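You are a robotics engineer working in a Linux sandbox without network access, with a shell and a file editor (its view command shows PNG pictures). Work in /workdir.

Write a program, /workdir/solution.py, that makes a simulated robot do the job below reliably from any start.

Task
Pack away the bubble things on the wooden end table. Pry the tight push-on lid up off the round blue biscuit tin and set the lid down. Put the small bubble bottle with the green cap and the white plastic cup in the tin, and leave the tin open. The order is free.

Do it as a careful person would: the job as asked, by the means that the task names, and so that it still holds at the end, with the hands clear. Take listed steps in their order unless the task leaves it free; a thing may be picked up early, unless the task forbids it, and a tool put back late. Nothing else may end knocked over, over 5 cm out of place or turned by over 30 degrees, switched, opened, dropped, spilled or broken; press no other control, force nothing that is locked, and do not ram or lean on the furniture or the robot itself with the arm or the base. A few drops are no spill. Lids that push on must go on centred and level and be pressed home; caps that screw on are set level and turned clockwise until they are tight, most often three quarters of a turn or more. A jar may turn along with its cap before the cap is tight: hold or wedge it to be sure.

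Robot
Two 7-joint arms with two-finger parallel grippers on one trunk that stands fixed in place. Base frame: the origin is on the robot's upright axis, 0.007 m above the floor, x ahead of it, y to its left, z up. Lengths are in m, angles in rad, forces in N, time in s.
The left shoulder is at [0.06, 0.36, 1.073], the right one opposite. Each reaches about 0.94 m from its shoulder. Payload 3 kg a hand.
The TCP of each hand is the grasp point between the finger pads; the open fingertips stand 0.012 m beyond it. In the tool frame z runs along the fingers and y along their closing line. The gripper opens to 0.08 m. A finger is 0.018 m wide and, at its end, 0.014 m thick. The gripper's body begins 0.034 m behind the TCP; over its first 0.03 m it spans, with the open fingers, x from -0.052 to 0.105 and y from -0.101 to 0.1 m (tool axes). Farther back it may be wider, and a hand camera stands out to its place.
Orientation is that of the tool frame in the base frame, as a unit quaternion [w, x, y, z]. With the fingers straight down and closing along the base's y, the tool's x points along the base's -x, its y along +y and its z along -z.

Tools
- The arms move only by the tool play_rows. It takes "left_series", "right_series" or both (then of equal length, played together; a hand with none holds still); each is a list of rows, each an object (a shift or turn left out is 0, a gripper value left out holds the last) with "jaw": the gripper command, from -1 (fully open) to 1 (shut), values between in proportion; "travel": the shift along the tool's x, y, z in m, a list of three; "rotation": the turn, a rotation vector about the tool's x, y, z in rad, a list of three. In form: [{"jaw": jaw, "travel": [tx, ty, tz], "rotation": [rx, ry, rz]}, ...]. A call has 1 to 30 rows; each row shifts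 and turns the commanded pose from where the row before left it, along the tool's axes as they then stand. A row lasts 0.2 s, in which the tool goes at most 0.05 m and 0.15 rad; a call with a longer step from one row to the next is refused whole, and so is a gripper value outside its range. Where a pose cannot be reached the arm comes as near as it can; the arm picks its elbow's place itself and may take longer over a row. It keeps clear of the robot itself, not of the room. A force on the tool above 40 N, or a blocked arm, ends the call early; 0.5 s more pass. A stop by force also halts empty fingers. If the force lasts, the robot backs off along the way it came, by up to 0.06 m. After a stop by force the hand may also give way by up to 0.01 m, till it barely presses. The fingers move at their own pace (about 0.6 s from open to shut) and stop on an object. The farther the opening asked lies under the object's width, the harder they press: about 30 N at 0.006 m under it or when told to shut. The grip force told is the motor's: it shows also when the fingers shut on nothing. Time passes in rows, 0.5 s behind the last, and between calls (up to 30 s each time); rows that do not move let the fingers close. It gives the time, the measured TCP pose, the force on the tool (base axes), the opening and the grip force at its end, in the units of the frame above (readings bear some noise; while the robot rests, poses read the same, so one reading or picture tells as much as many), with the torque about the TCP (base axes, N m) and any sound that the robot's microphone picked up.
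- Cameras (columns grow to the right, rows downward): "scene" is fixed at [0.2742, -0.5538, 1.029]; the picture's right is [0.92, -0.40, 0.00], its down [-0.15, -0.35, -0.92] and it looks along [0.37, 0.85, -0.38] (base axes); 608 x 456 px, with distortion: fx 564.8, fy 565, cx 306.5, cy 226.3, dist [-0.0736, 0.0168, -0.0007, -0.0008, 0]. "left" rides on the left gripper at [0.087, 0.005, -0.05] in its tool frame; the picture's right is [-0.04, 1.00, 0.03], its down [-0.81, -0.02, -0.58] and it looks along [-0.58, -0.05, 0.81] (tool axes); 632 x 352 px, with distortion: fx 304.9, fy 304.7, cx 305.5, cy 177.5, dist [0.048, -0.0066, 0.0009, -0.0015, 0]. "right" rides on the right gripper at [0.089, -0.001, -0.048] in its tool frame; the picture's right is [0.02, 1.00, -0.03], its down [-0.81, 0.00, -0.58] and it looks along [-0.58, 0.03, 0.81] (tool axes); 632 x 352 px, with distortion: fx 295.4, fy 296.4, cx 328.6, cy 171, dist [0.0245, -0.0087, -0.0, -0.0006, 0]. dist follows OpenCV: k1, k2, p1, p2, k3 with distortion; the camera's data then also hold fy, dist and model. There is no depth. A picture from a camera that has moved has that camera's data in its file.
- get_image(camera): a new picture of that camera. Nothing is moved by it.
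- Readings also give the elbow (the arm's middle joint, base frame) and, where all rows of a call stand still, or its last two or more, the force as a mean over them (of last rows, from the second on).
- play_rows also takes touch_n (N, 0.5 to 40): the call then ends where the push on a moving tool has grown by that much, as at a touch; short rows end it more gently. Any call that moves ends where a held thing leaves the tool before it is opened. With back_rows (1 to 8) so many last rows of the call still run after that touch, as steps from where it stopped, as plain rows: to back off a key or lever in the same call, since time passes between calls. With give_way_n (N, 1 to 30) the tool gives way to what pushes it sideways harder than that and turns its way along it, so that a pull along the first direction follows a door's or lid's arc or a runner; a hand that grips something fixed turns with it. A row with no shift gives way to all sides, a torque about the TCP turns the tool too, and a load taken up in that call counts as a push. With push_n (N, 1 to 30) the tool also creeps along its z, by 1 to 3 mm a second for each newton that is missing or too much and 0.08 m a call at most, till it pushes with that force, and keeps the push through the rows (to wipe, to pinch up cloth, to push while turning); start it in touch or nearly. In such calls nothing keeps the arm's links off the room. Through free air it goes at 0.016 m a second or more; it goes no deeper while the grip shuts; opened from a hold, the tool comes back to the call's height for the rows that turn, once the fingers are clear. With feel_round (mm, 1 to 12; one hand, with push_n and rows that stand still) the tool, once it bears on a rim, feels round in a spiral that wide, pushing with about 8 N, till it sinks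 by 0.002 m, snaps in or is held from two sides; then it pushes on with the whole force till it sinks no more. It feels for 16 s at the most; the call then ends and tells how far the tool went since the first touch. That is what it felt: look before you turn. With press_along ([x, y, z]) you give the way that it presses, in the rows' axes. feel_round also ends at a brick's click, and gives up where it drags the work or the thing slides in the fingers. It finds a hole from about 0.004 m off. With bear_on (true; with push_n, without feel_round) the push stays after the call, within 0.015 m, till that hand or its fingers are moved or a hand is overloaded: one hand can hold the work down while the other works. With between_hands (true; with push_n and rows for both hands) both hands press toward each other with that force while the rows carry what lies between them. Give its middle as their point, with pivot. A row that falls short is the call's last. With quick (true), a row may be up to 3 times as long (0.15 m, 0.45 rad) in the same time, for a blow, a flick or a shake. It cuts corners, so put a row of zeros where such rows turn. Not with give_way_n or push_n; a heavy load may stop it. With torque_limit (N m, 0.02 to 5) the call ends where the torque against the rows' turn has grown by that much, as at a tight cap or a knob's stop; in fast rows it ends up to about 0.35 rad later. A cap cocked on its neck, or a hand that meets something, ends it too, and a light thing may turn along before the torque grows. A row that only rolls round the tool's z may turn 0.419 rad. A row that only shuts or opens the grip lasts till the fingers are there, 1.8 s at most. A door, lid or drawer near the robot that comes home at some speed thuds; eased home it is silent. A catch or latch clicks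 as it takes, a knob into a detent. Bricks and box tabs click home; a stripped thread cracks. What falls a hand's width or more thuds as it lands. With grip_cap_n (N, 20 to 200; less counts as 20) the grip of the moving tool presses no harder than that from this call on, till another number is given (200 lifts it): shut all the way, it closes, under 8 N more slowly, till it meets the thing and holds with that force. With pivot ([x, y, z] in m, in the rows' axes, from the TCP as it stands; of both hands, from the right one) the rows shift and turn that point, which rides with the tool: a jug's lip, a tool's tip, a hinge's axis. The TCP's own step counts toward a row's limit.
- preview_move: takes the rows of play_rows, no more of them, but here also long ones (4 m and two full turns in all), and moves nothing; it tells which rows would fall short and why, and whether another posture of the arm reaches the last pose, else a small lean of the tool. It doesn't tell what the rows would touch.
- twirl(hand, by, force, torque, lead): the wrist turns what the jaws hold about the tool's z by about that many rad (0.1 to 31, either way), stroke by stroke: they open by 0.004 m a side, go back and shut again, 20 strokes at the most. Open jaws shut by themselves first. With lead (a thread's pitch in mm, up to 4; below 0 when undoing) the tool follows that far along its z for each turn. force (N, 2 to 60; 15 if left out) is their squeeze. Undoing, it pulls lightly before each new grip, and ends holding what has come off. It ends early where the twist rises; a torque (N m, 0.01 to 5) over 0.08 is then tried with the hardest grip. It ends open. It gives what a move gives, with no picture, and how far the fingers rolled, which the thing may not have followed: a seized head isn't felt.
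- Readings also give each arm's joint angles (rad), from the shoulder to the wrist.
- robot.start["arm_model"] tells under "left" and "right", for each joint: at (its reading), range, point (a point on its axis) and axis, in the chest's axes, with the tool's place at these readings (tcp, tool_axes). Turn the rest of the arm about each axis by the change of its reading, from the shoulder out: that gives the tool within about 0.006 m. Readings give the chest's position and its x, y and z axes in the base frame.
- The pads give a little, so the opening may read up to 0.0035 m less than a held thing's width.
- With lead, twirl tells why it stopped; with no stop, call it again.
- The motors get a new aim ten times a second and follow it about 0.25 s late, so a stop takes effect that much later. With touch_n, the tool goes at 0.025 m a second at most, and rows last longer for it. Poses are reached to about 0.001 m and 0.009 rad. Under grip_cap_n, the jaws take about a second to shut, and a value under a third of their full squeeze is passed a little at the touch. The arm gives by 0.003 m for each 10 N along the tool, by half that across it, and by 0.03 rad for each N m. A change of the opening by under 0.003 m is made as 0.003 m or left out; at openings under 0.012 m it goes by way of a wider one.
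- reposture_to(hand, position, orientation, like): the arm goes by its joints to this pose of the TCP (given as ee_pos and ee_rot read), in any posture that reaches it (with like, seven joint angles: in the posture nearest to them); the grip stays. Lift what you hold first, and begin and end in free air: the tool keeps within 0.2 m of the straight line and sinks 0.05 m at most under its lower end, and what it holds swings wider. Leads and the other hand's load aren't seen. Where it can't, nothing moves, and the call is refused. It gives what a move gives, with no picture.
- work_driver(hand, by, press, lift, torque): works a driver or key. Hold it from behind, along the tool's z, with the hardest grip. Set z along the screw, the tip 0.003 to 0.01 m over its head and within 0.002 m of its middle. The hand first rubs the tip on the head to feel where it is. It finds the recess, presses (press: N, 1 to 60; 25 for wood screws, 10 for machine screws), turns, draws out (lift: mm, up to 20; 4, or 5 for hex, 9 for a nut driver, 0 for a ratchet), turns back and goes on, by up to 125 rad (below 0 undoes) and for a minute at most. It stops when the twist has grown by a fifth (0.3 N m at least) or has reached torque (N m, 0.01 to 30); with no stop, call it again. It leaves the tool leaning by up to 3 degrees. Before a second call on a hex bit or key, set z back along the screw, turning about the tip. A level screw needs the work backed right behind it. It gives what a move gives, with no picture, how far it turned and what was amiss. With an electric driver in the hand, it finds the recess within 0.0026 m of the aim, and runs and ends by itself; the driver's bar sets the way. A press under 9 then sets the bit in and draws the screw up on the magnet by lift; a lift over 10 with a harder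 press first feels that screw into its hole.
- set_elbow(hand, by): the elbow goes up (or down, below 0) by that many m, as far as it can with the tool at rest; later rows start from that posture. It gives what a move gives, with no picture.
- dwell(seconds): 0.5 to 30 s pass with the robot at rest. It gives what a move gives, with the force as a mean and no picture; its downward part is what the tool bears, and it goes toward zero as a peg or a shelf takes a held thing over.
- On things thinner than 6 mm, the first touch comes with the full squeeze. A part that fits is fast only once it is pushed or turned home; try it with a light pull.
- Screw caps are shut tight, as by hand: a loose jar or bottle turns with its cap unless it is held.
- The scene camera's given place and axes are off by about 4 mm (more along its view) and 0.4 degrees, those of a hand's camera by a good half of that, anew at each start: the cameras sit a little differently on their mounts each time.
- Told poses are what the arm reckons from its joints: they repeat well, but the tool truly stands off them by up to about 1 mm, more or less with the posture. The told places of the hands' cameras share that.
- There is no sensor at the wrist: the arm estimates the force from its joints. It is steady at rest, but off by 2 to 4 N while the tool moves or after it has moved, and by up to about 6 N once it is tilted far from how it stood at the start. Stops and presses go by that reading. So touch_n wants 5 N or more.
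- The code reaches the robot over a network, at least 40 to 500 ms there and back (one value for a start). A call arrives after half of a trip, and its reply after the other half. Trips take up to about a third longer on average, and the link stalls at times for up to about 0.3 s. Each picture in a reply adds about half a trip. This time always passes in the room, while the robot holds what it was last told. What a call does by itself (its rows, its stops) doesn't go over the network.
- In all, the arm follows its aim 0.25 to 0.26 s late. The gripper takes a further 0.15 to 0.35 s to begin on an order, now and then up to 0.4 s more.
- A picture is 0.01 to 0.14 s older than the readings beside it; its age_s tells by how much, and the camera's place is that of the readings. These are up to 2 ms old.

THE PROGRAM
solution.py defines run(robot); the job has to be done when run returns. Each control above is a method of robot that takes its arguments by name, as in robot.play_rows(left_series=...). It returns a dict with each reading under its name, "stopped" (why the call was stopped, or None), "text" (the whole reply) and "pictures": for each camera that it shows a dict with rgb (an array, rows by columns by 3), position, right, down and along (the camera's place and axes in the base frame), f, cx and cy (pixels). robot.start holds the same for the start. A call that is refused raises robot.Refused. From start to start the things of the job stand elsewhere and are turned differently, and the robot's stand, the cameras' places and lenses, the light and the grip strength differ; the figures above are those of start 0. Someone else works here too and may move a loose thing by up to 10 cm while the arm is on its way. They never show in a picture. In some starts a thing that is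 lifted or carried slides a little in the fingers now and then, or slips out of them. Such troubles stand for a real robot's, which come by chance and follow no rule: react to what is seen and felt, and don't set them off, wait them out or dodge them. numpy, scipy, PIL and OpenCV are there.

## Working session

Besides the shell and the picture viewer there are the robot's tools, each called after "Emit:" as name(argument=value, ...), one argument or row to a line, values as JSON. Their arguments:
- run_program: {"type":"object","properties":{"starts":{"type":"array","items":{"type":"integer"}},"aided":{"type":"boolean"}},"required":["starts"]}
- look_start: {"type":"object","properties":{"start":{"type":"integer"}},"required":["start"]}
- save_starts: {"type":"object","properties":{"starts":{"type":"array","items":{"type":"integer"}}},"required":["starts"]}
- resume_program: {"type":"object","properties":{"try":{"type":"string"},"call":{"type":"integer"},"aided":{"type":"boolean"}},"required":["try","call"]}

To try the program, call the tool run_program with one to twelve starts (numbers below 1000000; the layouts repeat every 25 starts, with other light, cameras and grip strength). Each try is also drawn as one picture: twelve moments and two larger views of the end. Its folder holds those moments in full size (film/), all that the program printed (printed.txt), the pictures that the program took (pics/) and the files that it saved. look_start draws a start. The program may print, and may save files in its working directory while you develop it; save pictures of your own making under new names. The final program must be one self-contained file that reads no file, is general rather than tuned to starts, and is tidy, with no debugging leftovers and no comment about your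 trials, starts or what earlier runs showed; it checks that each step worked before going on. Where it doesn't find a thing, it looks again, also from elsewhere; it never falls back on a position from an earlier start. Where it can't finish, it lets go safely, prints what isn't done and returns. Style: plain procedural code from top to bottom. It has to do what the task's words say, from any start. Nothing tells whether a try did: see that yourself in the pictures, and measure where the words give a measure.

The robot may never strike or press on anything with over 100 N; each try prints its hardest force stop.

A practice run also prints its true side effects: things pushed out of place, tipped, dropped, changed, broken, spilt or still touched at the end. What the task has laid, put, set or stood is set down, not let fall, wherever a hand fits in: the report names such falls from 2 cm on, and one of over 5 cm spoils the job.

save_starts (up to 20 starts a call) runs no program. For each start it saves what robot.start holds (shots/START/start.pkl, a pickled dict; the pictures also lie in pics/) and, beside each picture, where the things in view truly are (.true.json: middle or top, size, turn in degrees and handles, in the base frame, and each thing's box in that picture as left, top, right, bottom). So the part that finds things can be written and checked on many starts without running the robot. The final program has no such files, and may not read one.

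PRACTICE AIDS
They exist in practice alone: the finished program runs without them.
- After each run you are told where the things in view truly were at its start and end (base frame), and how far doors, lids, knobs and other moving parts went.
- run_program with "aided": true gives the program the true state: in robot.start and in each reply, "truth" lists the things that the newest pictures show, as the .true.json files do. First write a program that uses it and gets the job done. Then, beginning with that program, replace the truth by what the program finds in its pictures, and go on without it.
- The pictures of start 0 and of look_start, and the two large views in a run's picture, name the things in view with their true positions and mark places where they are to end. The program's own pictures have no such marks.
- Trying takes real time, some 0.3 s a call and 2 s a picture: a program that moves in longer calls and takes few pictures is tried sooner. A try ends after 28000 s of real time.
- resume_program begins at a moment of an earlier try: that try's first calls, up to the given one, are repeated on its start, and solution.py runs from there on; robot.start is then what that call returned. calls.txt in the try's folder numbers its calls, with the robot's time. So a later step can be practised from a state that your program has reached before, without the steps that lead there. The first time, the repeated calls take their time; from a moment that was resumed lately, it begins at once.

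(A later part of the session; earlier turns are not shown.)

View /workdir/dev/m_scene_0.png

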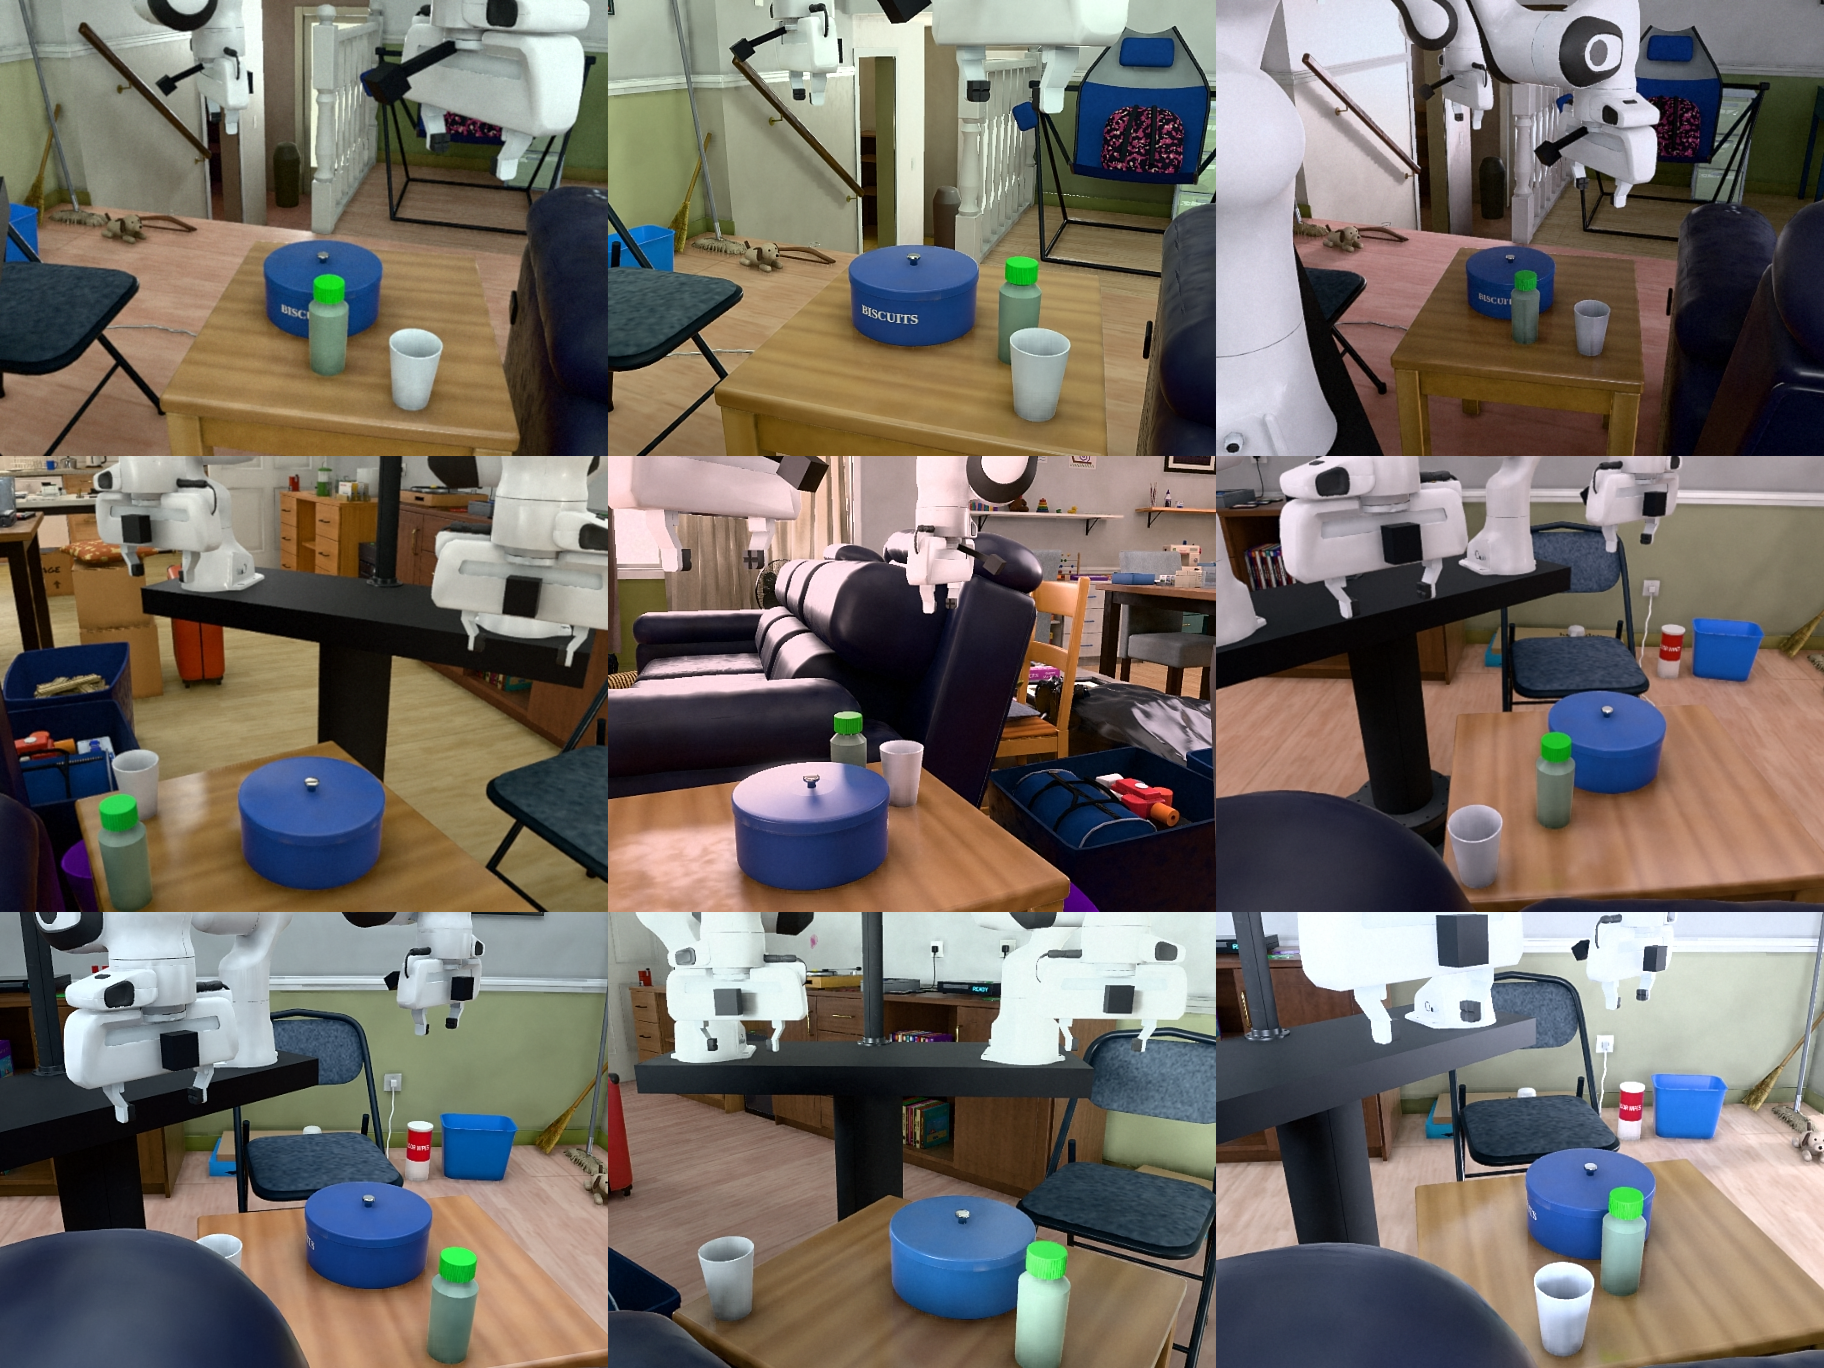

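View /workdir/dev/m_scene_9.png

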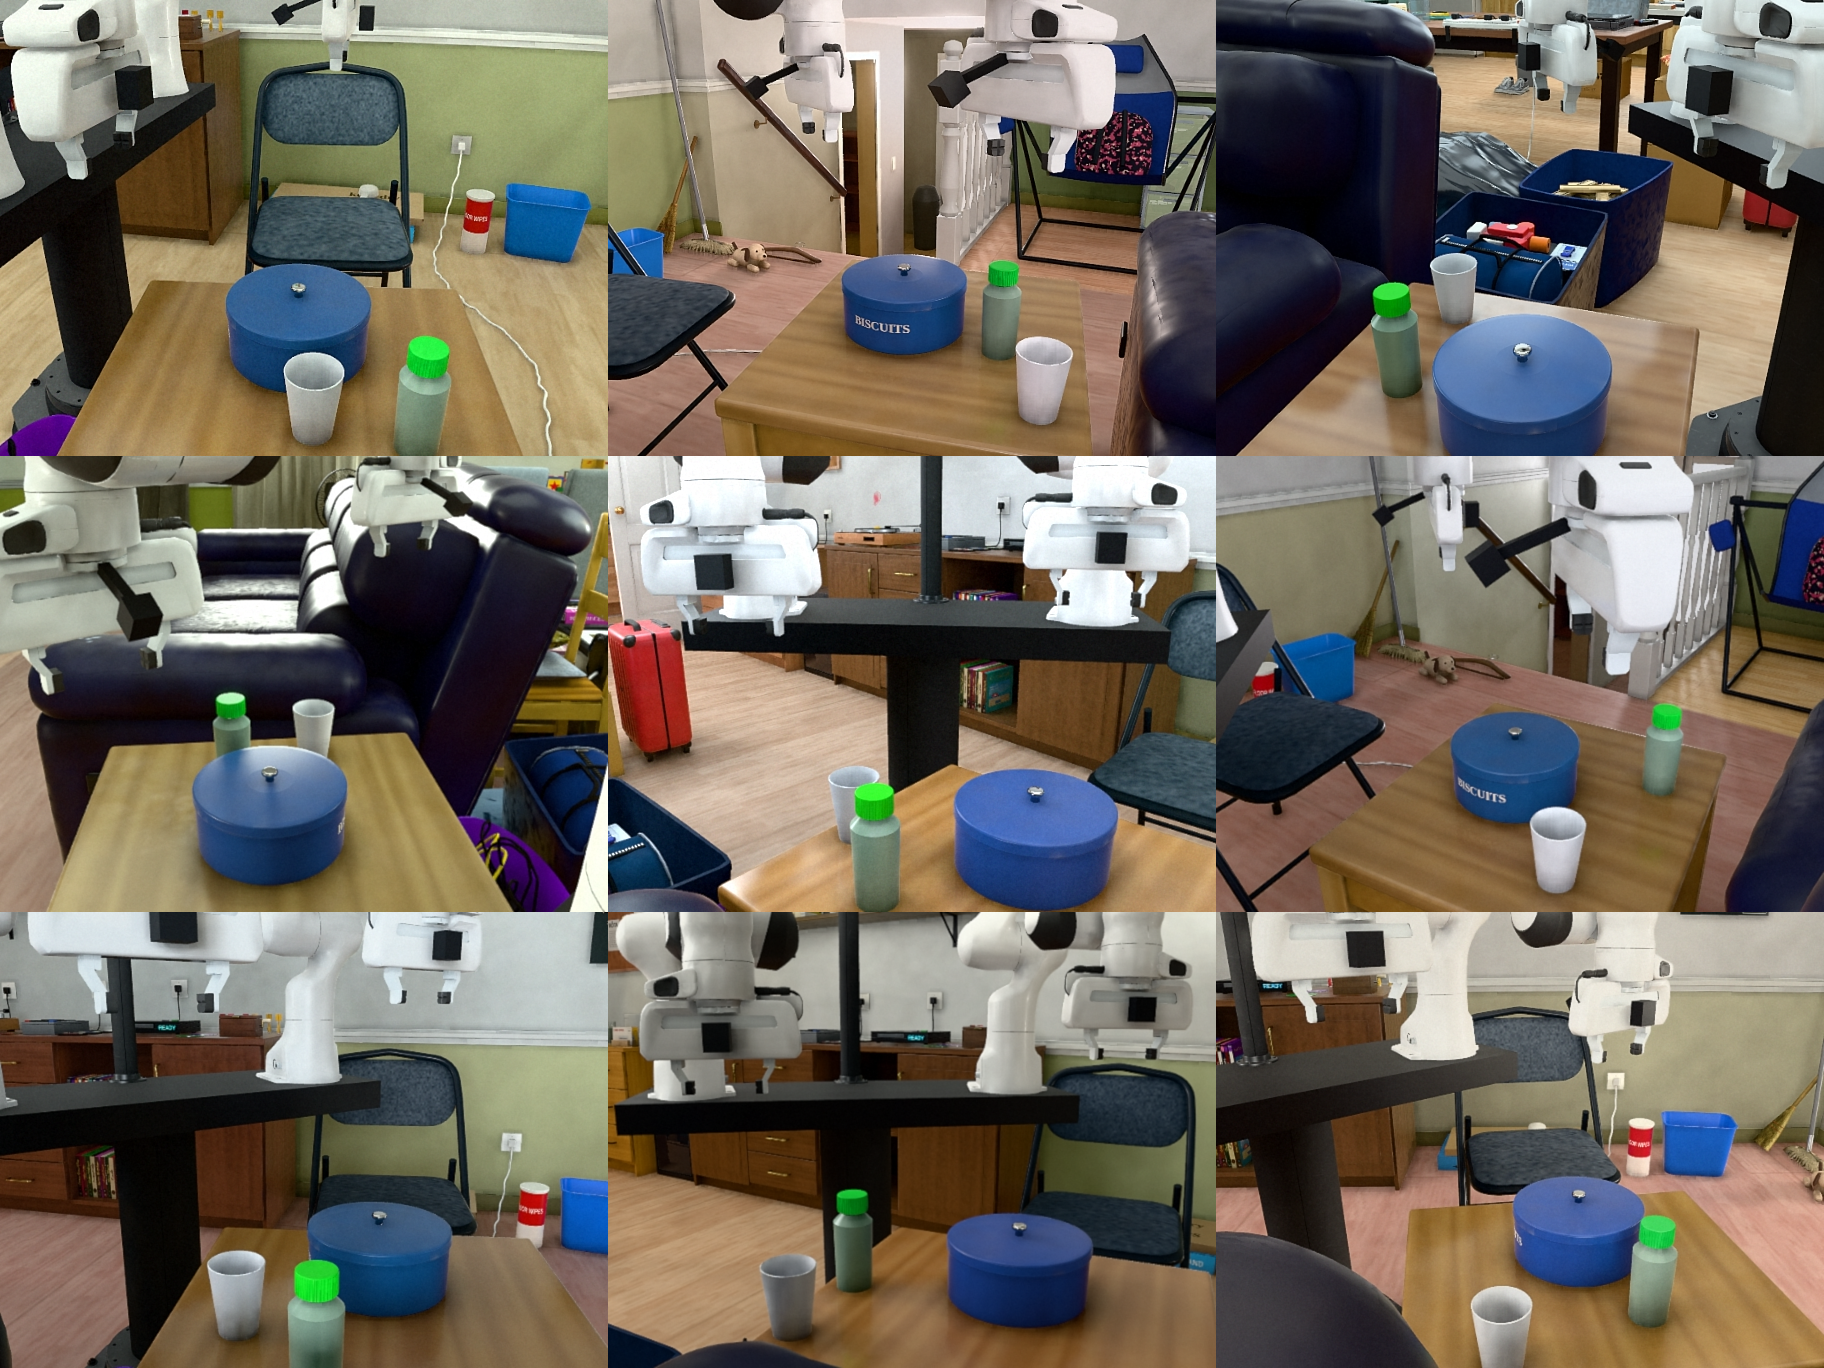

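View /workdir/dev/m_left_0.png

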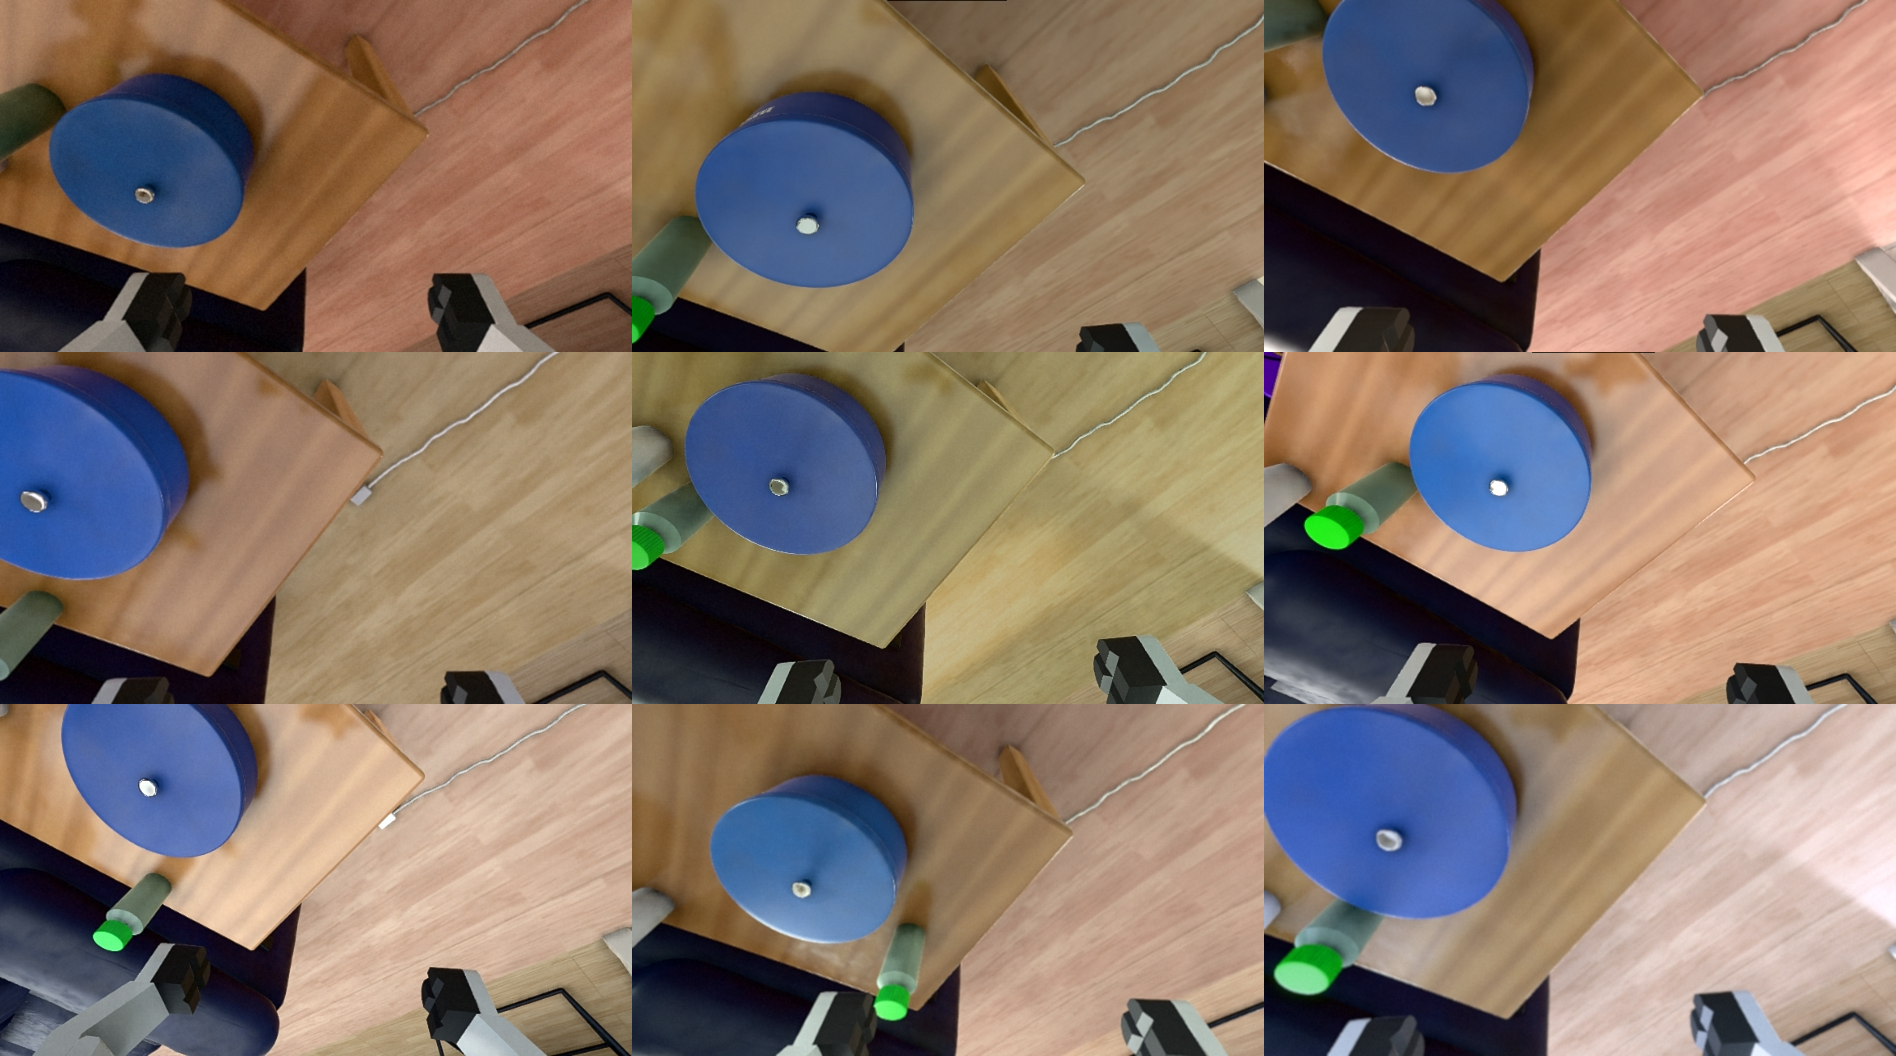

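```bash
cd /workdir; cat shots/17/pics/*.true.json | python3 -c "
import sys,json
for l in sys.stdin.read().replace('}{','}\n{').split('\n'):
    if l.strip():
        for t in json.loads(l)['things']: print(t)
"
python3 - <<'E'
import pickle, json, numpy as np, cv2
L=[]
for i in (4,13,15,16,21,24):
    s=pickle.load(open(f'/workdir/shots/{i}/start.pkl','rb'))
    T={t['name']:t for t in json.load(open(f'/workdir/shots/{i}/pics/000_scene.true.json'))['things']}
    b=T['lid']['box']; cx=(b[0]+b[2])//2; cy=(b[1]+b[3])//2+20
    im=s['pictures']['scene']['rgb']
    c=cv2.getRectSubPix(im,(200,150),(cx,cy))
    L.append(cv2.resize(c,None,fx=3,fy=3,interpolation=cv2.INTER_CUBIC))
cv2.imwrite('/workdir/dev/z.png',np.vstack([np.hstack(L[:3]),np.hstack(L[3:])])[...,::-1])
E
```

```text
{'name': 'biscuit tin', 'centre': [0.616, 0.222, 0.57], 'size': [0.196, 0.196, 0.085], 'yaw': -40.0, 'tilt': 0, 'foot_top_z': [0.527, 0.612], 'box': [141, -6, 290, 138]}
{'name': 'bubble bottle', 'centre': [0.788, 0.178, 0.595], 'size': [0.056, 0.056, 0.136], 'yaw': 44.0, 'tilt': 0, 'foot_top_z': [0.527, 0.663], 'box': [111, 235, 199, 323]}
{'name': 'plastic cup', 'centre': [0.733, -0.027, 0.572], 'size': [0.068, 0.066, 0.09], 'yaw': -131.0, 'tilt': 0, 'foot_top_z': [0.527, 0.618], 'box': [-3, 186, 9, 219]}
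{'name': 'lid', 'centre': [0.616, 0.222, 0.615], 'size': [0.202, 0.202, 0.034], 'yaw': -40.0, 'tilt': 0, 'foot_top_z': [0.598, 0.632], 'handles': [[0.616, 0.222, 0.628]], 'box': [18, -3, 285, 239]}
{'name': 'bubble bottle cap', 'centre': [0.788, 0.178, 0.655], 'size': [0.043, 0.042, 0.024], 'yaw': 44.0, 'tilt': 0, 'foot_top_z': [0.643, 0.667], 'box': [107, 303, 156, 348]}
{'name': 'end table', 'centre': [0.658, 0.195, 0.262], 'size': [0.48, 0.54, 0.53], 'yaw': -33.0, 'tilt': 0, 'foot_top_z': [-0.003, 0.527], 'box': [-3, -12, 520, 349]}
{'name': 'biscuit tin', 'centre': [0.616, 0.222, 0.57], 'size': [0.196, 0.196, 0.085], 'yaw': -40.0, 'tilt': 0, 'foot_top_z': [0.527, 0.612], 'box': [454, 58, 598, 188]}
{'name': 'bubble bottle', 'centre': [0.788, 0.178, 0.595], 'size': [0.056, 0.056, 0.136], 'yaw': 44.0, 'tilt': 0, 'foot_top_z': [0.527, 0.663], 'box': [450, 217, 514, 290]}
{'name': 'plastic cup', 'centre': [0.733, -0.027, 0.572], 'size': [0.068, 0.066, 0.09], 'yaw': -131.0, 'tilt': 0, 'foot_top_z': [0.527, 0.618], 'box': [321, 187, 371, 257]}
{'name': 'lid', 'centre': [0.616, 0.222, 0.615], 'size': [0.202, 0.202, 0.034], 'yaw': -40.0, 'tilt': 0, 'foot_top_z': [0.598, 0.632], 'handles': [[0.616, 0.222, 0.628]], 'box': [471, 71, 642, 230]}
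{'name': 'bubble bottle cap', 'centre': [0.788, 0.178, 0.655], 'size': [0.043, 0.042, 0.024], 'yaw': 44.0, 'tilt': 0, 'foot_top_z': [0.643, 0.667], 'box': [482, 274, 524, 311]}
{'name': 'end table', 'centre': [0.658, 0.195, 0.262], 'size': [0.48, 0.54, 0.53], 'yaw': -33.0, 'tilt': 0, 'foot_top_z': [-0.003, 0.527], 'box': [258, -2, 642, 318]}
{'name': 'biscuit tin', 'centre': [0.616, 0.222, 0.57], 'size': [0.196, 0.196, 0.085], 'yaw': -40.0, 'tilt': 0, 'foot_top_z': [0.527, 0.612], 'box': [298, 307, 424, 375]}
{'name': 'bubble bottle', 'centre': [0.788, 0.178, 0.595], 'size': [0.056, 0.056, 0.136], 'yaw': 44.0, 'tilt': 0, 'foot_top_z': [0.527, 0.663], 'box': [412, 328, 462, 416]}
{'name': 'plastic cup', 'centre': [0.733, -0.027, 0.572], 'size': [0.068, 0.066, 0.09], 'yaw': -131.0, 'tilt': 0, 'foot_top_z': [0.527, 0.618], 'box': [255, 374, 316, 469]}
{'name': 'lid', 'centre': [0.616, 0.222, 0.615], 'size': [0.202, 0.202, 0.034], 'yaw': -40.0, 'tilt': 0, 'foot_top_z': [0.598, 0.632], 'handles': [[0.616, 0.222, 0.628]], 'box': [296, 264, 429, 334]}
{'name': 'bubble bottle cap', 'centre': [0.788, 0.178, 0.655], 'size': [0.043, 0.042, 0.024], 'yaw': 44.0, 'tilt': 0, 'foot_top_z': [0.643, 0.667], 'box': [423, 303, 460, 337]}
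{'name': 'end table', 'centre': [0.658, 0.195, 0.262], 'size': [0.48, 0.54, 0.53], 'yaw': -33.0, 'tilt': 0, 'foot_top_z': [-0.003, 0.527], 'box': [185, 278, 621, 482]}
```

View /workdir/dev/z.png

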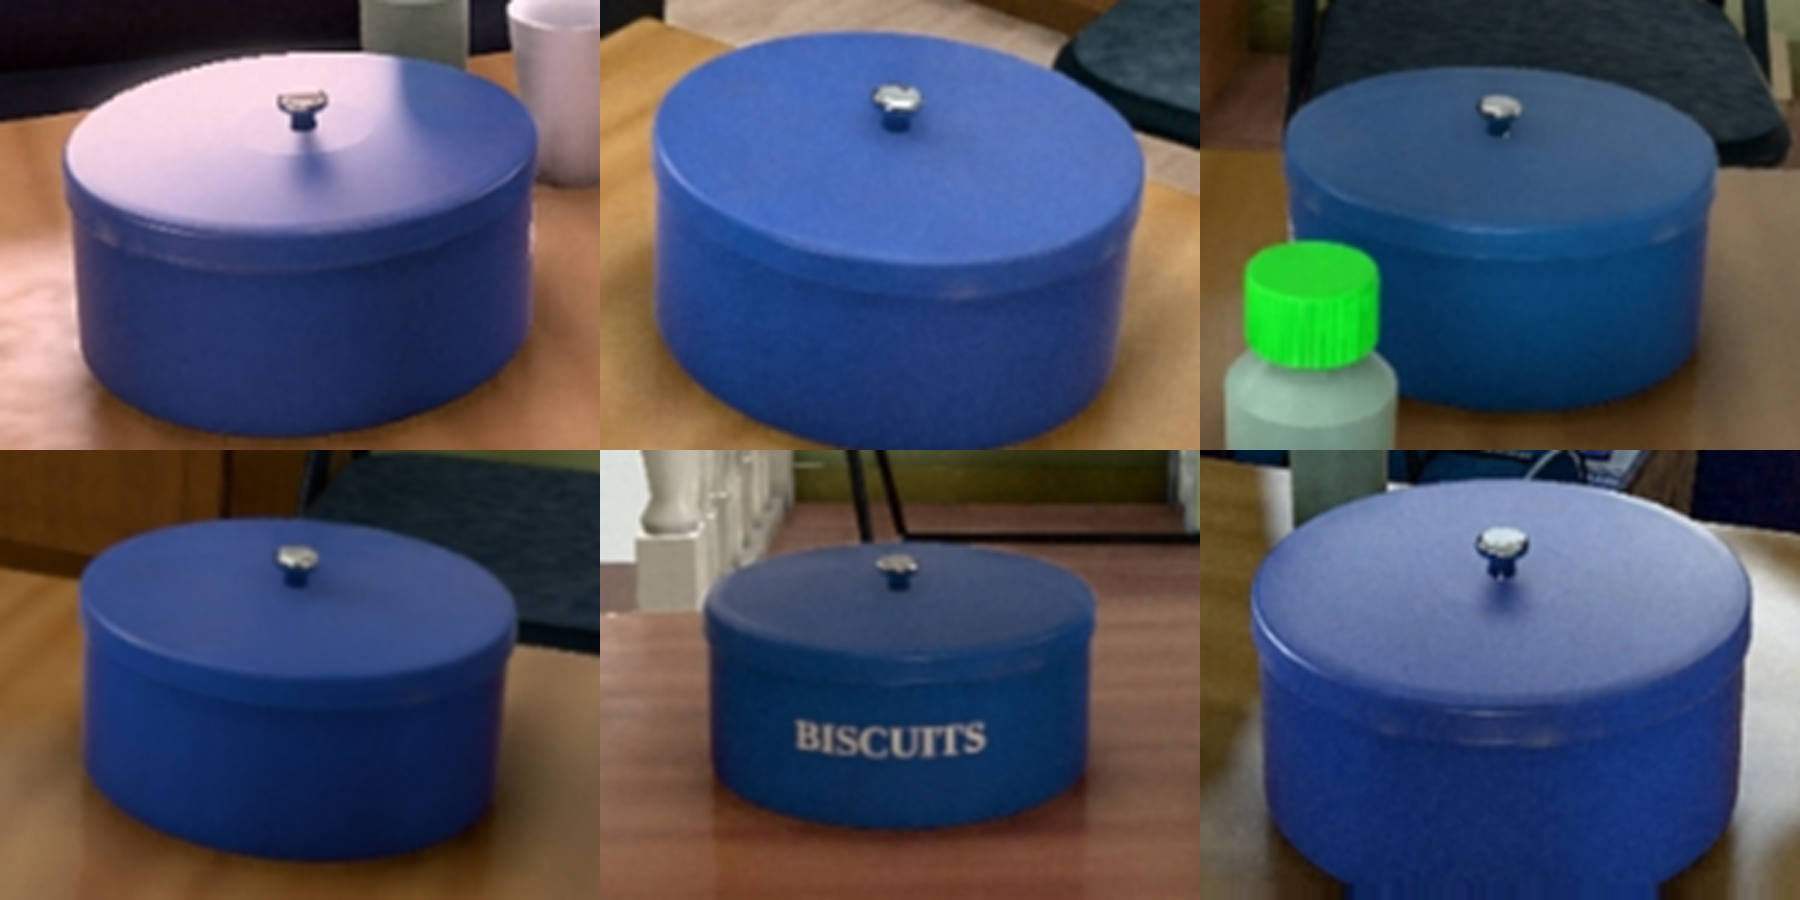

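```bash
cd /workdir; cat > dev/lib.py <<'E'
import numpy as np, cv2, pickle
from scipy.spatial.transform import Rotation as Rot
DOWN = np.array([[-1.,0,0],[0,1,0],[0,0,-1]])
S = {}
def down(yaw): return Rot.from_euler('z', yaw).as_matrix() @ DOWN
def pose(hand):
    r = S['last']; q = r[hand+'_ee_rot']
    return np.array(r[hand+'_ee_pos'], float), Rot.from_quat([q[1],q[2],q[3],q[0]]).as_matrix()
def rows_to(p0, R0, p1, R1, step=0.04, turn=0.12, n=None):
    rv = Rot.from_matrix(R0.T @ R1).as_rotvec()
    if n is None: n = max(1, int(np.ceil(max(np.linalg.norm(p1-p0)/step, np.linalg.norm(rv)/turn))))
    rows=[]
    for i in range(n):
        Ri = R0 @ Rot.from_rotvec(rv*i/n).as_matrix()
        rows.append({'travel': (Ri.T @ (p1-p0)/n).tolist(), 'rotation': (rv/n).tolist()})
    return rows
def show(tag=''):
    r=S['last']
    s=f"[{tag}] t={r['clock']} stop={r['stopped']}"
    for h in ('left','right'):
        s+=f"\n    {h} p={r[h+'_ee_pos']} q={r[h+'_ee_rot']} F={r[h+'_contact_force']} T={r[h+'_wrist_torque']} w={r[h+'_width']} g={r[h+'_grip_force']}"
    print(s)
    for t in r.get('truth',[]) or []:
        if t['name'] in S.get('watch',('biscuit tin','lid')): print('       ',t['name'],t['centre'],t['yaw'],t['tilt'],t['foot_top_z'])
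def play(robot, hand, rows, **kw):
    for i in range(0,len(rows),30):
        S['last']=robot.play_rows(**{hand+'_series': rows[i:i+30]}, **kw)
        if S['last']['stopped']: break
    return S['last']
def move(robot, hand, p, R=None, jaw=None, step=0.04, **kw):
    p0,R0=pose(hand)
    rows=rows_to(p0,R0,np.array(p,float),R0 if R is None else R, step)
    if jaw is not None: rows[0]['jaw']=jaw
    return play(robot,hand,rows,**kw)
def jaw_for(w): return float(np.clip(1-2*w/0.08,-1,1))
def truth(name, rep=None):
    for t in (rep or S['last'])['truth']:
        if t['name']==name: return t
E
cat dev/lib.py > solution.py; cat >> solution.py <<'E'
def run(robot):
    S['last']=robot.start
    print(robot.start['truth'])
    k=np.array(truth('lid')['handles'][0])
    move(robot,'left',k+[0,0,0.08],down(0),jaw=jaw_for(0.05)); show('above')
    print(S['last']['text']); print(S['last'].keys(), S['last']['pictures'].keys())
    move(robot,'left',k+[0,0,0.02],down(0)); show('near')
    move(robot,'left',k+[0,0,-0.01],down(0),step=0.004,touch_n=6); show('touch')
    print(S['last']['text'])
    p,R=pose('left')
    move(robot,'left',p+[0,0,0.002]); show('up')
    play(robot,'left',[{'jaw':1}]); show('grip')
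    for i in range(8):
        play(robot,'left',[{'travel':[0,0,-0.003]},{},{}]); show('pull')
    print(S['last']['text'])
    S['last']=robot.dwell(seconds=1); show('dwell')
    r=robot.get_image(camera='scene'); print(r['text'], r.keys())
E
```

```text
(no output)
```

Emit:
run_program(
  starts=[0],
  aided=true,
)

```text
start 0: the program ran to its end; ended at 21 s after 15 calls; force stops 0; side effects: biscuit tin/cap is still touched; picture: runs/004_start0/film.png
truly, at the start (base frame, m): biscuit tin middle [0.641, 0.21, 0.565], turned -40.0 degrees; bubble bottle middle [0.579, 0.061, 0.591], turned -77.0 degrees; plastic cup middle [0.65, -0.053, 0.568], turned -81.0 degrees; lid middle [0.641, 0.21, 0.611], turned -40.0 degrees; bubble bottle cap middle [0.579, 0.061, 0.651], turned -77.0 degrees
truly, at the end (base frame, m): biscuit tin middle [0.641, 0.21, 0.565], turned -40.0 degrees; bubble bottle middle [0.579, 0.061, 0.591], turned -77.0 degrees; plastic cup middle [0.65, -0.053, 0.568], turned -81.0 degrees; lid middle [0.642, 0.21, 0.635], turned -40.0 degrees; bubble bottle cap middle [0.579, 0.061, 0.651], turned -77.0 degrees; end table middle [0.683, 0.183, 0.258], turned -33.0 degrees
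     lid [0.641, 0.211, 0.625] -40.0 0 [0.609, 0.642]
[pull] t=15.8 stop=None
    left p=[0.6416, 0.2102, 0.6446] q=[0.0, -0.001, 1.0, 0.0] F=[-4.0, 1.0, -2.1] T=[-0.05, -0.28, -0.13] w=0.02 g=30.2
    right p=[0.6152, -0.1528, 0.8971] q=[0.0, 0.0, 1.0, 0.0] F=[-1.1, -1.4, -2.5] T=[0.17, -0.08, 0.12] w=0.08 g=0.1
        biscuit tin [0.641, 0.21, 0.565] -40.0 0 [0.523, 0.608]
        lid [0.642, 0.21, 0.629] -40.0 0 [0.612, 0.646]
[pull] t=17.1 stop=None
    left p=[0.6414, 0.2101, 0.6475] q=[0.0, -0.001, 1.0, 0.0] F=[-3.4, 0.8, -2.7] T=[-0.03, -0.33, -0.12] w=0.02 g=30.0
    right p=[0.6152, -0.1528, 0.8971] q=[0.0, 0.0, 1.0, 0.0] F=[-1.1, -1.3, -2.3] T=[0.13, -0.09, 0.13] w=0.08 g=0.1
        biscuit tin [0.641, 0.21, 0.565] -40.0 0 [0.523, 0.608]
        lid [0.642, 0.21, 0.631] -40.0 0 [0.615, 0.648]
[pull] t=18.4 stop=None
    left p=[0.6412, 0.2105, 0.6507] q=[0.0, -0.001, 1.0, 0.0] F=[-3.0, 0.2, -3.8] T=[0.08, -0.24, -0.18] w=0.02 g=30.4
    right p=[0.6152, -0.1528, 0.8971] q=[0.0, 0.0, 1.0, 0.0] F=[-1.1, -1.3, -2.3] T=[0.16, -0.09, 0.11] w=0.08 g=0.1
        biscuit tin [0.641, 0.21, 0.565] -40.0 0 [0.523, 0.608]
        lid [0.642, 0.21, 0.635] -40.0 0 [0.618, 0.652]
clock: 18.4
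left_ee_pos: [0.6412, 0.2105, 0.6507]
left_ee_rot: [0.0, -0.001, 1.0, 0.0]
left_contact_force: [-3.0, 0.2, -3.8]
left_mean force: [-2.99, 0.17, -3.7]
left_wrist_torque: [0.08, -0.24, -0.18]
left_width: 0.02
left_grip_force: 30.4
left_joint angles: [0.279, 0.946, -0.023, 1.85, 0.056, 0.346, 0.215]
left_elbow: [0.3531, 0.2781, 1.191]
right_ee_pos: [0.6152, -0.1528, 0.8971]
right_ee_rot: [0.0, 0.0, 1.0, 0.0]
right_contact_force: [-1.1, -1.3, -2.3]
right_mean force: [-1.12, -1.32, -2.37]
right_wrist_torque: [0.16, -0.09, 0.11]
right_width: 0.08
right_grip_force: 0.1
right_joint angles: [0.284, 0.365, 0.075, 2.059, -0.04, 0.717, 0.384]
right_elbow: [0.2397, -0.301, 1.3388]
left joints allow a turn about the tool's z of: [4.538, -2.443]
chest position: [-0.0002, 0.0, 1.0728]
chest axes: [[1.0, 0.0, 0.0], [0.0, 1.0, 0.0], [0.0, 0.0, 1.0]]
[dwell] t=20.1 stop=None
    left p=[0.6412, 0.2105, 0.6506] q=[0.0, -0.001, 1.0, 0.0] F=[-2.9, 0.2, -3.7] T=[0.07, -0.22, -0.17] w=0.02 g=30.1
    right p=[0.6152, -0.1528, 0.8971] q=[0.0, 0.0, 1.0, 0.0] F=[-1.2, -1.3, -2.3] T=[0.14, -0.09, 0.11] w=0.08 g=0.1
        biscuit tin [0.641, 0.21, 0.565] -40.0 0 [0.523, 0.608]
        lid [0.641, 0.21, 0.635] -40.0 0 [0.618, 0.651]
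taken dict_keys(['stopped', 'text', 'taken', 'truth', 'pictures'])
```

```bash
cd /workdir; ls runs/004_start0 runs/004_start0/pics | head -40; cat runs/004_start0/calls.txt; cut -c1-200 runs/004_start0/printed.txt | grep -v "right p=" | head -110
```

```text
runs/004_start0:
calls.txt
film
film.png
pics
printed.txt
solution.py

runs/004_start0/pics:
000_left.json
000_left.png
000_right.json
000_right.png
000_scene.json
000_scene.png
018_scene.json
018_scene.png
1 2.2 s play_rows
2 3.3 s play_rows
3 5.3 s play_rows
4 6.2 s play_rows
5 8.1 s play_rows
6 9.3 s play_rows
7 10.7 s play_rows
8 11.9 s play_rows
9 13.2 s play_rows
10 14.5 s play_rows
11 15.8 s play_rows
12 17.1 s play_rows
13 18.4 s play_rows
14 20.1 s dwell
15 20.3 s get_image
[{'name': 'biscuit tin', 'centre': [0.641, 0.21, 0.565], 'size': [0.196, 0.196, 0.085], 'yaw': -40.0, 'tilt': 0, 'foot_top_z': [0.523, 0.608]}, {'name': 'bubble bottle', 'centre': [0.579, 0.061, 0.591
[above] t=2.2 stop=None
    left p=[0.6411, 0.2099, 0.7034] q=[0.0, 0.0, 1.0, 0.0] F=[-1.0, 0.5, 0.7] T=[-0.19, -0.13, 0.0] w=0.05 g=0.0
        biscuit tin [0.641, 0.21, 0.565] -40.0 0 [0.523, 0.608]
        lid [0.641, 0.21, 0.611] -40.0 0 [0.594, 0.628]
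clock: 2.2
left_ee_pos: [0.6411, 0.2099, 0.7034]
left_ee_rot: [0.0, 0.0, 1.0, 0.0]
left_contact_force: [-1.0, 0.5, 0.7]
left_wrist_torque: [-0.19, -0.13, 0.0]
left_width: 0.05
left_grip_force: 0.0
left_joint angles: [0.286, 0.81, -0.03, 1.929, 0.054, 0.405, 0.216]
left_elbow: [0.335, 0.282, 1.2311]
right_ee_pos: [0.6152, -0.1531, 0.8971]
right_ee_rot: [0.0, 0.0, 1.0, 0.0]
right_contact_force: [0.8, -0.6, -0.8]
right_wrist_torque: [0.05, 0.12, 0.08]
right_width: 0.08
right_grip_force: 0.1
right_joint angles: [0.284, 0.365, 0.075, 2.059, -0.04, 0.717, 0.384]
right_elbow: [0.2397, -0.301, 1.3388]
left joints allow a turn about the tool's z of: [4.538, -2.443]
chest position: [-0.0001, -0.0001, 1.0728]
chest axes: [[1.0, -0.0002, -0.0001], [0.0002, 1.0, 0.0], [0.0001, 0.0, 1.0]]
dict_keys(['stopped', 'text', 'clock', 'left_ee_pos', 'left_ee_rot', 'left_contact_force', 'left_wrist_torque', 'left_width', 'left_grip_force', 'left_joint angles', 'left_elbow', 'right_ee_pos', 'rig
[near] t=3.3 stop=None
    left p=[0.6412, 0.21, 0.6428] q=[0.0, -0.001, 1.0, 0.0] F=[-3.3, 0.1, 1.0] T=[-0.03, -0.24, -0.08] w=0.05 g=0.0
        biscuit tin [0.641, 0.21, 0.565] -40.0 0 [0.523, 0.608]
        lid [0.641, 0.21, 0.611] -40.0 0 [0.594, 0.628]
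[touch] t=5.3 stop=stopped in row 7 (left hand): the force on the tool changed by as much as was asked; the commanded pose now lies on the row's line, as far along as the tool got
    left p=[0.6411, 0.2103, 0.625] q=[0.0, -0.001, 1.0, 0.0] F=[-2.8, 0.9, 0.3] T=[-0.14, -0.32, -0.02] w=0.05 g=0.1
        biscuit tin [0.641, 0.21, 0.565] -40.0 0 [0.523, 0.608]
        lid [0.641, 0.21, 0.611] -40.0 0 [0.594, 0.628]
clock: 5.3
left_ee_pos: [0.6411, 0.2103, 0.625]
left_ee_rot: [0.0, -0.001, 1.0, 0.0]
left_contact_force: [-2.8, 0.9, 0.3]
left_wrist_torque: [-0.14, -0.32, -0.02]
left_width: 0.05
left_grip_force: 0.1
left_joint angles: [0.278, 1.014, -0.021, 1.805, 0.056, 0.323, 0.215]
left_elbow: [0.3599, 0.2761, 1.17]
right_ee_pos: [0.6151, -0.1529, 0.8972]
right_ee_rot: [0.0, 0.0, 1.0, 0.0]
right_contact_force: [-1.1, -1.2, -2.3]
right_wrist_torque: [0.14, -0.08, 0.1]
right_width: 0.08
right_grip_force: 0.0
right_joint angles: [0.284, 0.365, 0.075, 2.059, -0.04, 0.717, 0.384]
right_elbow: [0.2397, -0.301, 1.3388]
left joints allow a turn about the tool's z of: [4.538, -2.443]
chest position: [-0.0002, 0.0, 1.0728]
chest axes: [[1.0, 0.0, 0.0], [0.0, 1.0, 0.0], [0.0, 0.0, 1.0]]
stopped in row 7 (left hand): the force on the tool changed by as much as was asked; the commanded pose now lies on the row's line, as far along as the tool got
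[up] t=6.2 stop=None
    left p=[0.6408, 0.2102, 0.6269] q=[0.0, -0.001, 1.0, 0.0] F=[-2.6, 1.4, -1.4] T=[-0.19, -0.25, 0.01] w=0.05 g=0.1
        biscuit tin [0.641, 0.21, 0.565] -40.0 0 [0.523, 0.608]
        lid [0.641, 0.21, 0.611] -40.0 0 [0.594, 0.628]
[grip] t=8.1 stop=None
    left p=[0.6409, 0.2103, 0.6269] q=[0.0, -0.001, 1.0, 0.0] F=[-2.5, 1.5, -1.3] T=[-0.14, -0.27, 0.05] w=0.02 g=30.2
        biscuit tin [0.641, 0.21, 0.565] -40.0 0 [0.523, 0.608]
        lid [0.641, 0.21, 0.611] -40.0 0 [0.594, 0.628]
[pull] t=9.3 stop=None
    left p=[0.6409, 0.2103, 0.6295] q=[0.0, -0.001, 1.0, 0.0] F=[-3.2, 0.6, -2.3] T=[-0.22, -0.25, 0.02] w=0.02 g=29.6
        biscuit tin [0.641, 0.21, 0.565] -40.0 0 [0.523, 0.608]
        lid [0.641, 0.21, 0.613] -40.0 0 [0.596, 0.63]
[pull] t=10.7 stop=None
    left p=[0.6411, 0.2105, 0.6322] q=[0.0, -0.001, 1.0, 0.0] F=[-3.2, 0.2, -2.4] T=[-0.1, -0.31, -0.07] w=0.02 g=29.5
        biscuit tin [0.641, 0.21, 0.565] -40.0 0 [0.523, 0.608]
        lid [0.641, 0.21, 0.616] -40.0 0 [0.599, 0.633]
[pull] t=11.9 stop=None
    left p=[0.6411, 0.2104, 0.6356] q=[0.0, -0.001, 1.0, 0.0] F=[-4.3, 0.1, -2.2] T=[-0.1, -0.47, -0.08] w=0.02 g=30.1
        biscuit tin [0.641, 0.21, 0.565] -40.0 0 [0.523, 0.608]
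        lid [0.641, 0.21, 0.62] -40.0 0 [0.603, 0.637]
[pull] t=13.2 stop=None
    left p=[0.6407, 0.2104, 0.6384] q=[0.0, -0.001, 1.0, 0.0] F=[-4.7, 0.7, -2.5] T=[-0.12, -0.48, -0.07] w=0.02 g=29.7
        biscuit tin [0.641, 0.21, 0.565] -40.0 0 [0.523, 0.608]
        lid [0.641, 0.21, 0.623] -40.0 0 [0.606, 0.639]
[pull] t=14.5 stop=None
    left p=[0.6408, 0.2104, 0.6416] q=[0.0, -0.001, 1.0, 0.0] F=[-3.9, 0.7, -2.3] T=[-0.07, -0.36, -0.12] w=0.02 g=30.1
        biscuit tin [0.641, 0.21, 0.565] -40.0 0 [0.523, 0.608]
        lid [0.641, 0.211, 0.625] -40.0 0 [0.609, 0.642]
[pull] t=15.8 stop=None
    left p=[0.6416, 0.2102, 0.6446] q=[0.0, -0.001, 1.0, 0.0] F=[-4.0, 1.0, -2.1] T=[-0.05, -0.28, -0.13] w=0.02 g=30.2
        biscuit tin [0.641, 0.21, 0.565] -40.0 0 [0.523, 0.608]
        lid [0.642, 0.21, 0.629] -40.0 0 [0.612, 0.646]
[pull] t=17.1 stop=None
    left p=[0.6414, 0.2101, 0.6475] q=[0.0, -0.001, 1.0, 0.0] F=[-3.4, 0.8, -2.7] T=[-0.03, -0.33, -0.12] w=0.02 g=30.0
        biscuit tin [0.641, 0.21, 0.565] -40.0 0 [0.523, 0.608]
        lid [0.642, 0.21, 0.631] -40.0 0 [0.615, 0.648]
[pull] t=18.4 stop=None
    left p=[0.6412, 0.2105, 0.6507] q=[0.0, -0.001, 1.0, 0.0] F=[-3.0, 0.2, -3.8] T=[0.08, -0.24, -0.18] w=0.02 g=30.4
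        biscuit tin [0.641, 0.21, 0.565] -40.0 0 [0.523, 0.608]
        lid [0.642, 0.21, 0.635] -40.0 0 [0.618, 0.652]
clock: 18.4
left_ee_pos: [0.6412, 0.2105, 0.6507]
left_ee_rot: [0.0, -0.001, 1.0, 0.0]
left_contact_force: [-3.0, 0.2, -3.8]
left_mean force: [-2.99, 0.17, -3.7]
left_wrist_torque: [0.08, -0.24, -0.18]
left_width: 0.02
left_grip_force: 30.4
left_joint angles: [0.279, 0.946, -0.023, 1.85, 0.056, 0.346, 0.215]
left_elbow: [0.3531, 0.2781, 1.191]
right_ee_pos: [0.6152, -0.1528, 0.8971]
right_ee_rot: [0.0, 0.0, 1.0, 0.0]
right_contact_force: [-1.1, -1.3, -2.3]
right_mean force: [-1.12, -1.32, -2.37]
right_wrist_torque: [0.16, -0.09, 0.11]
```

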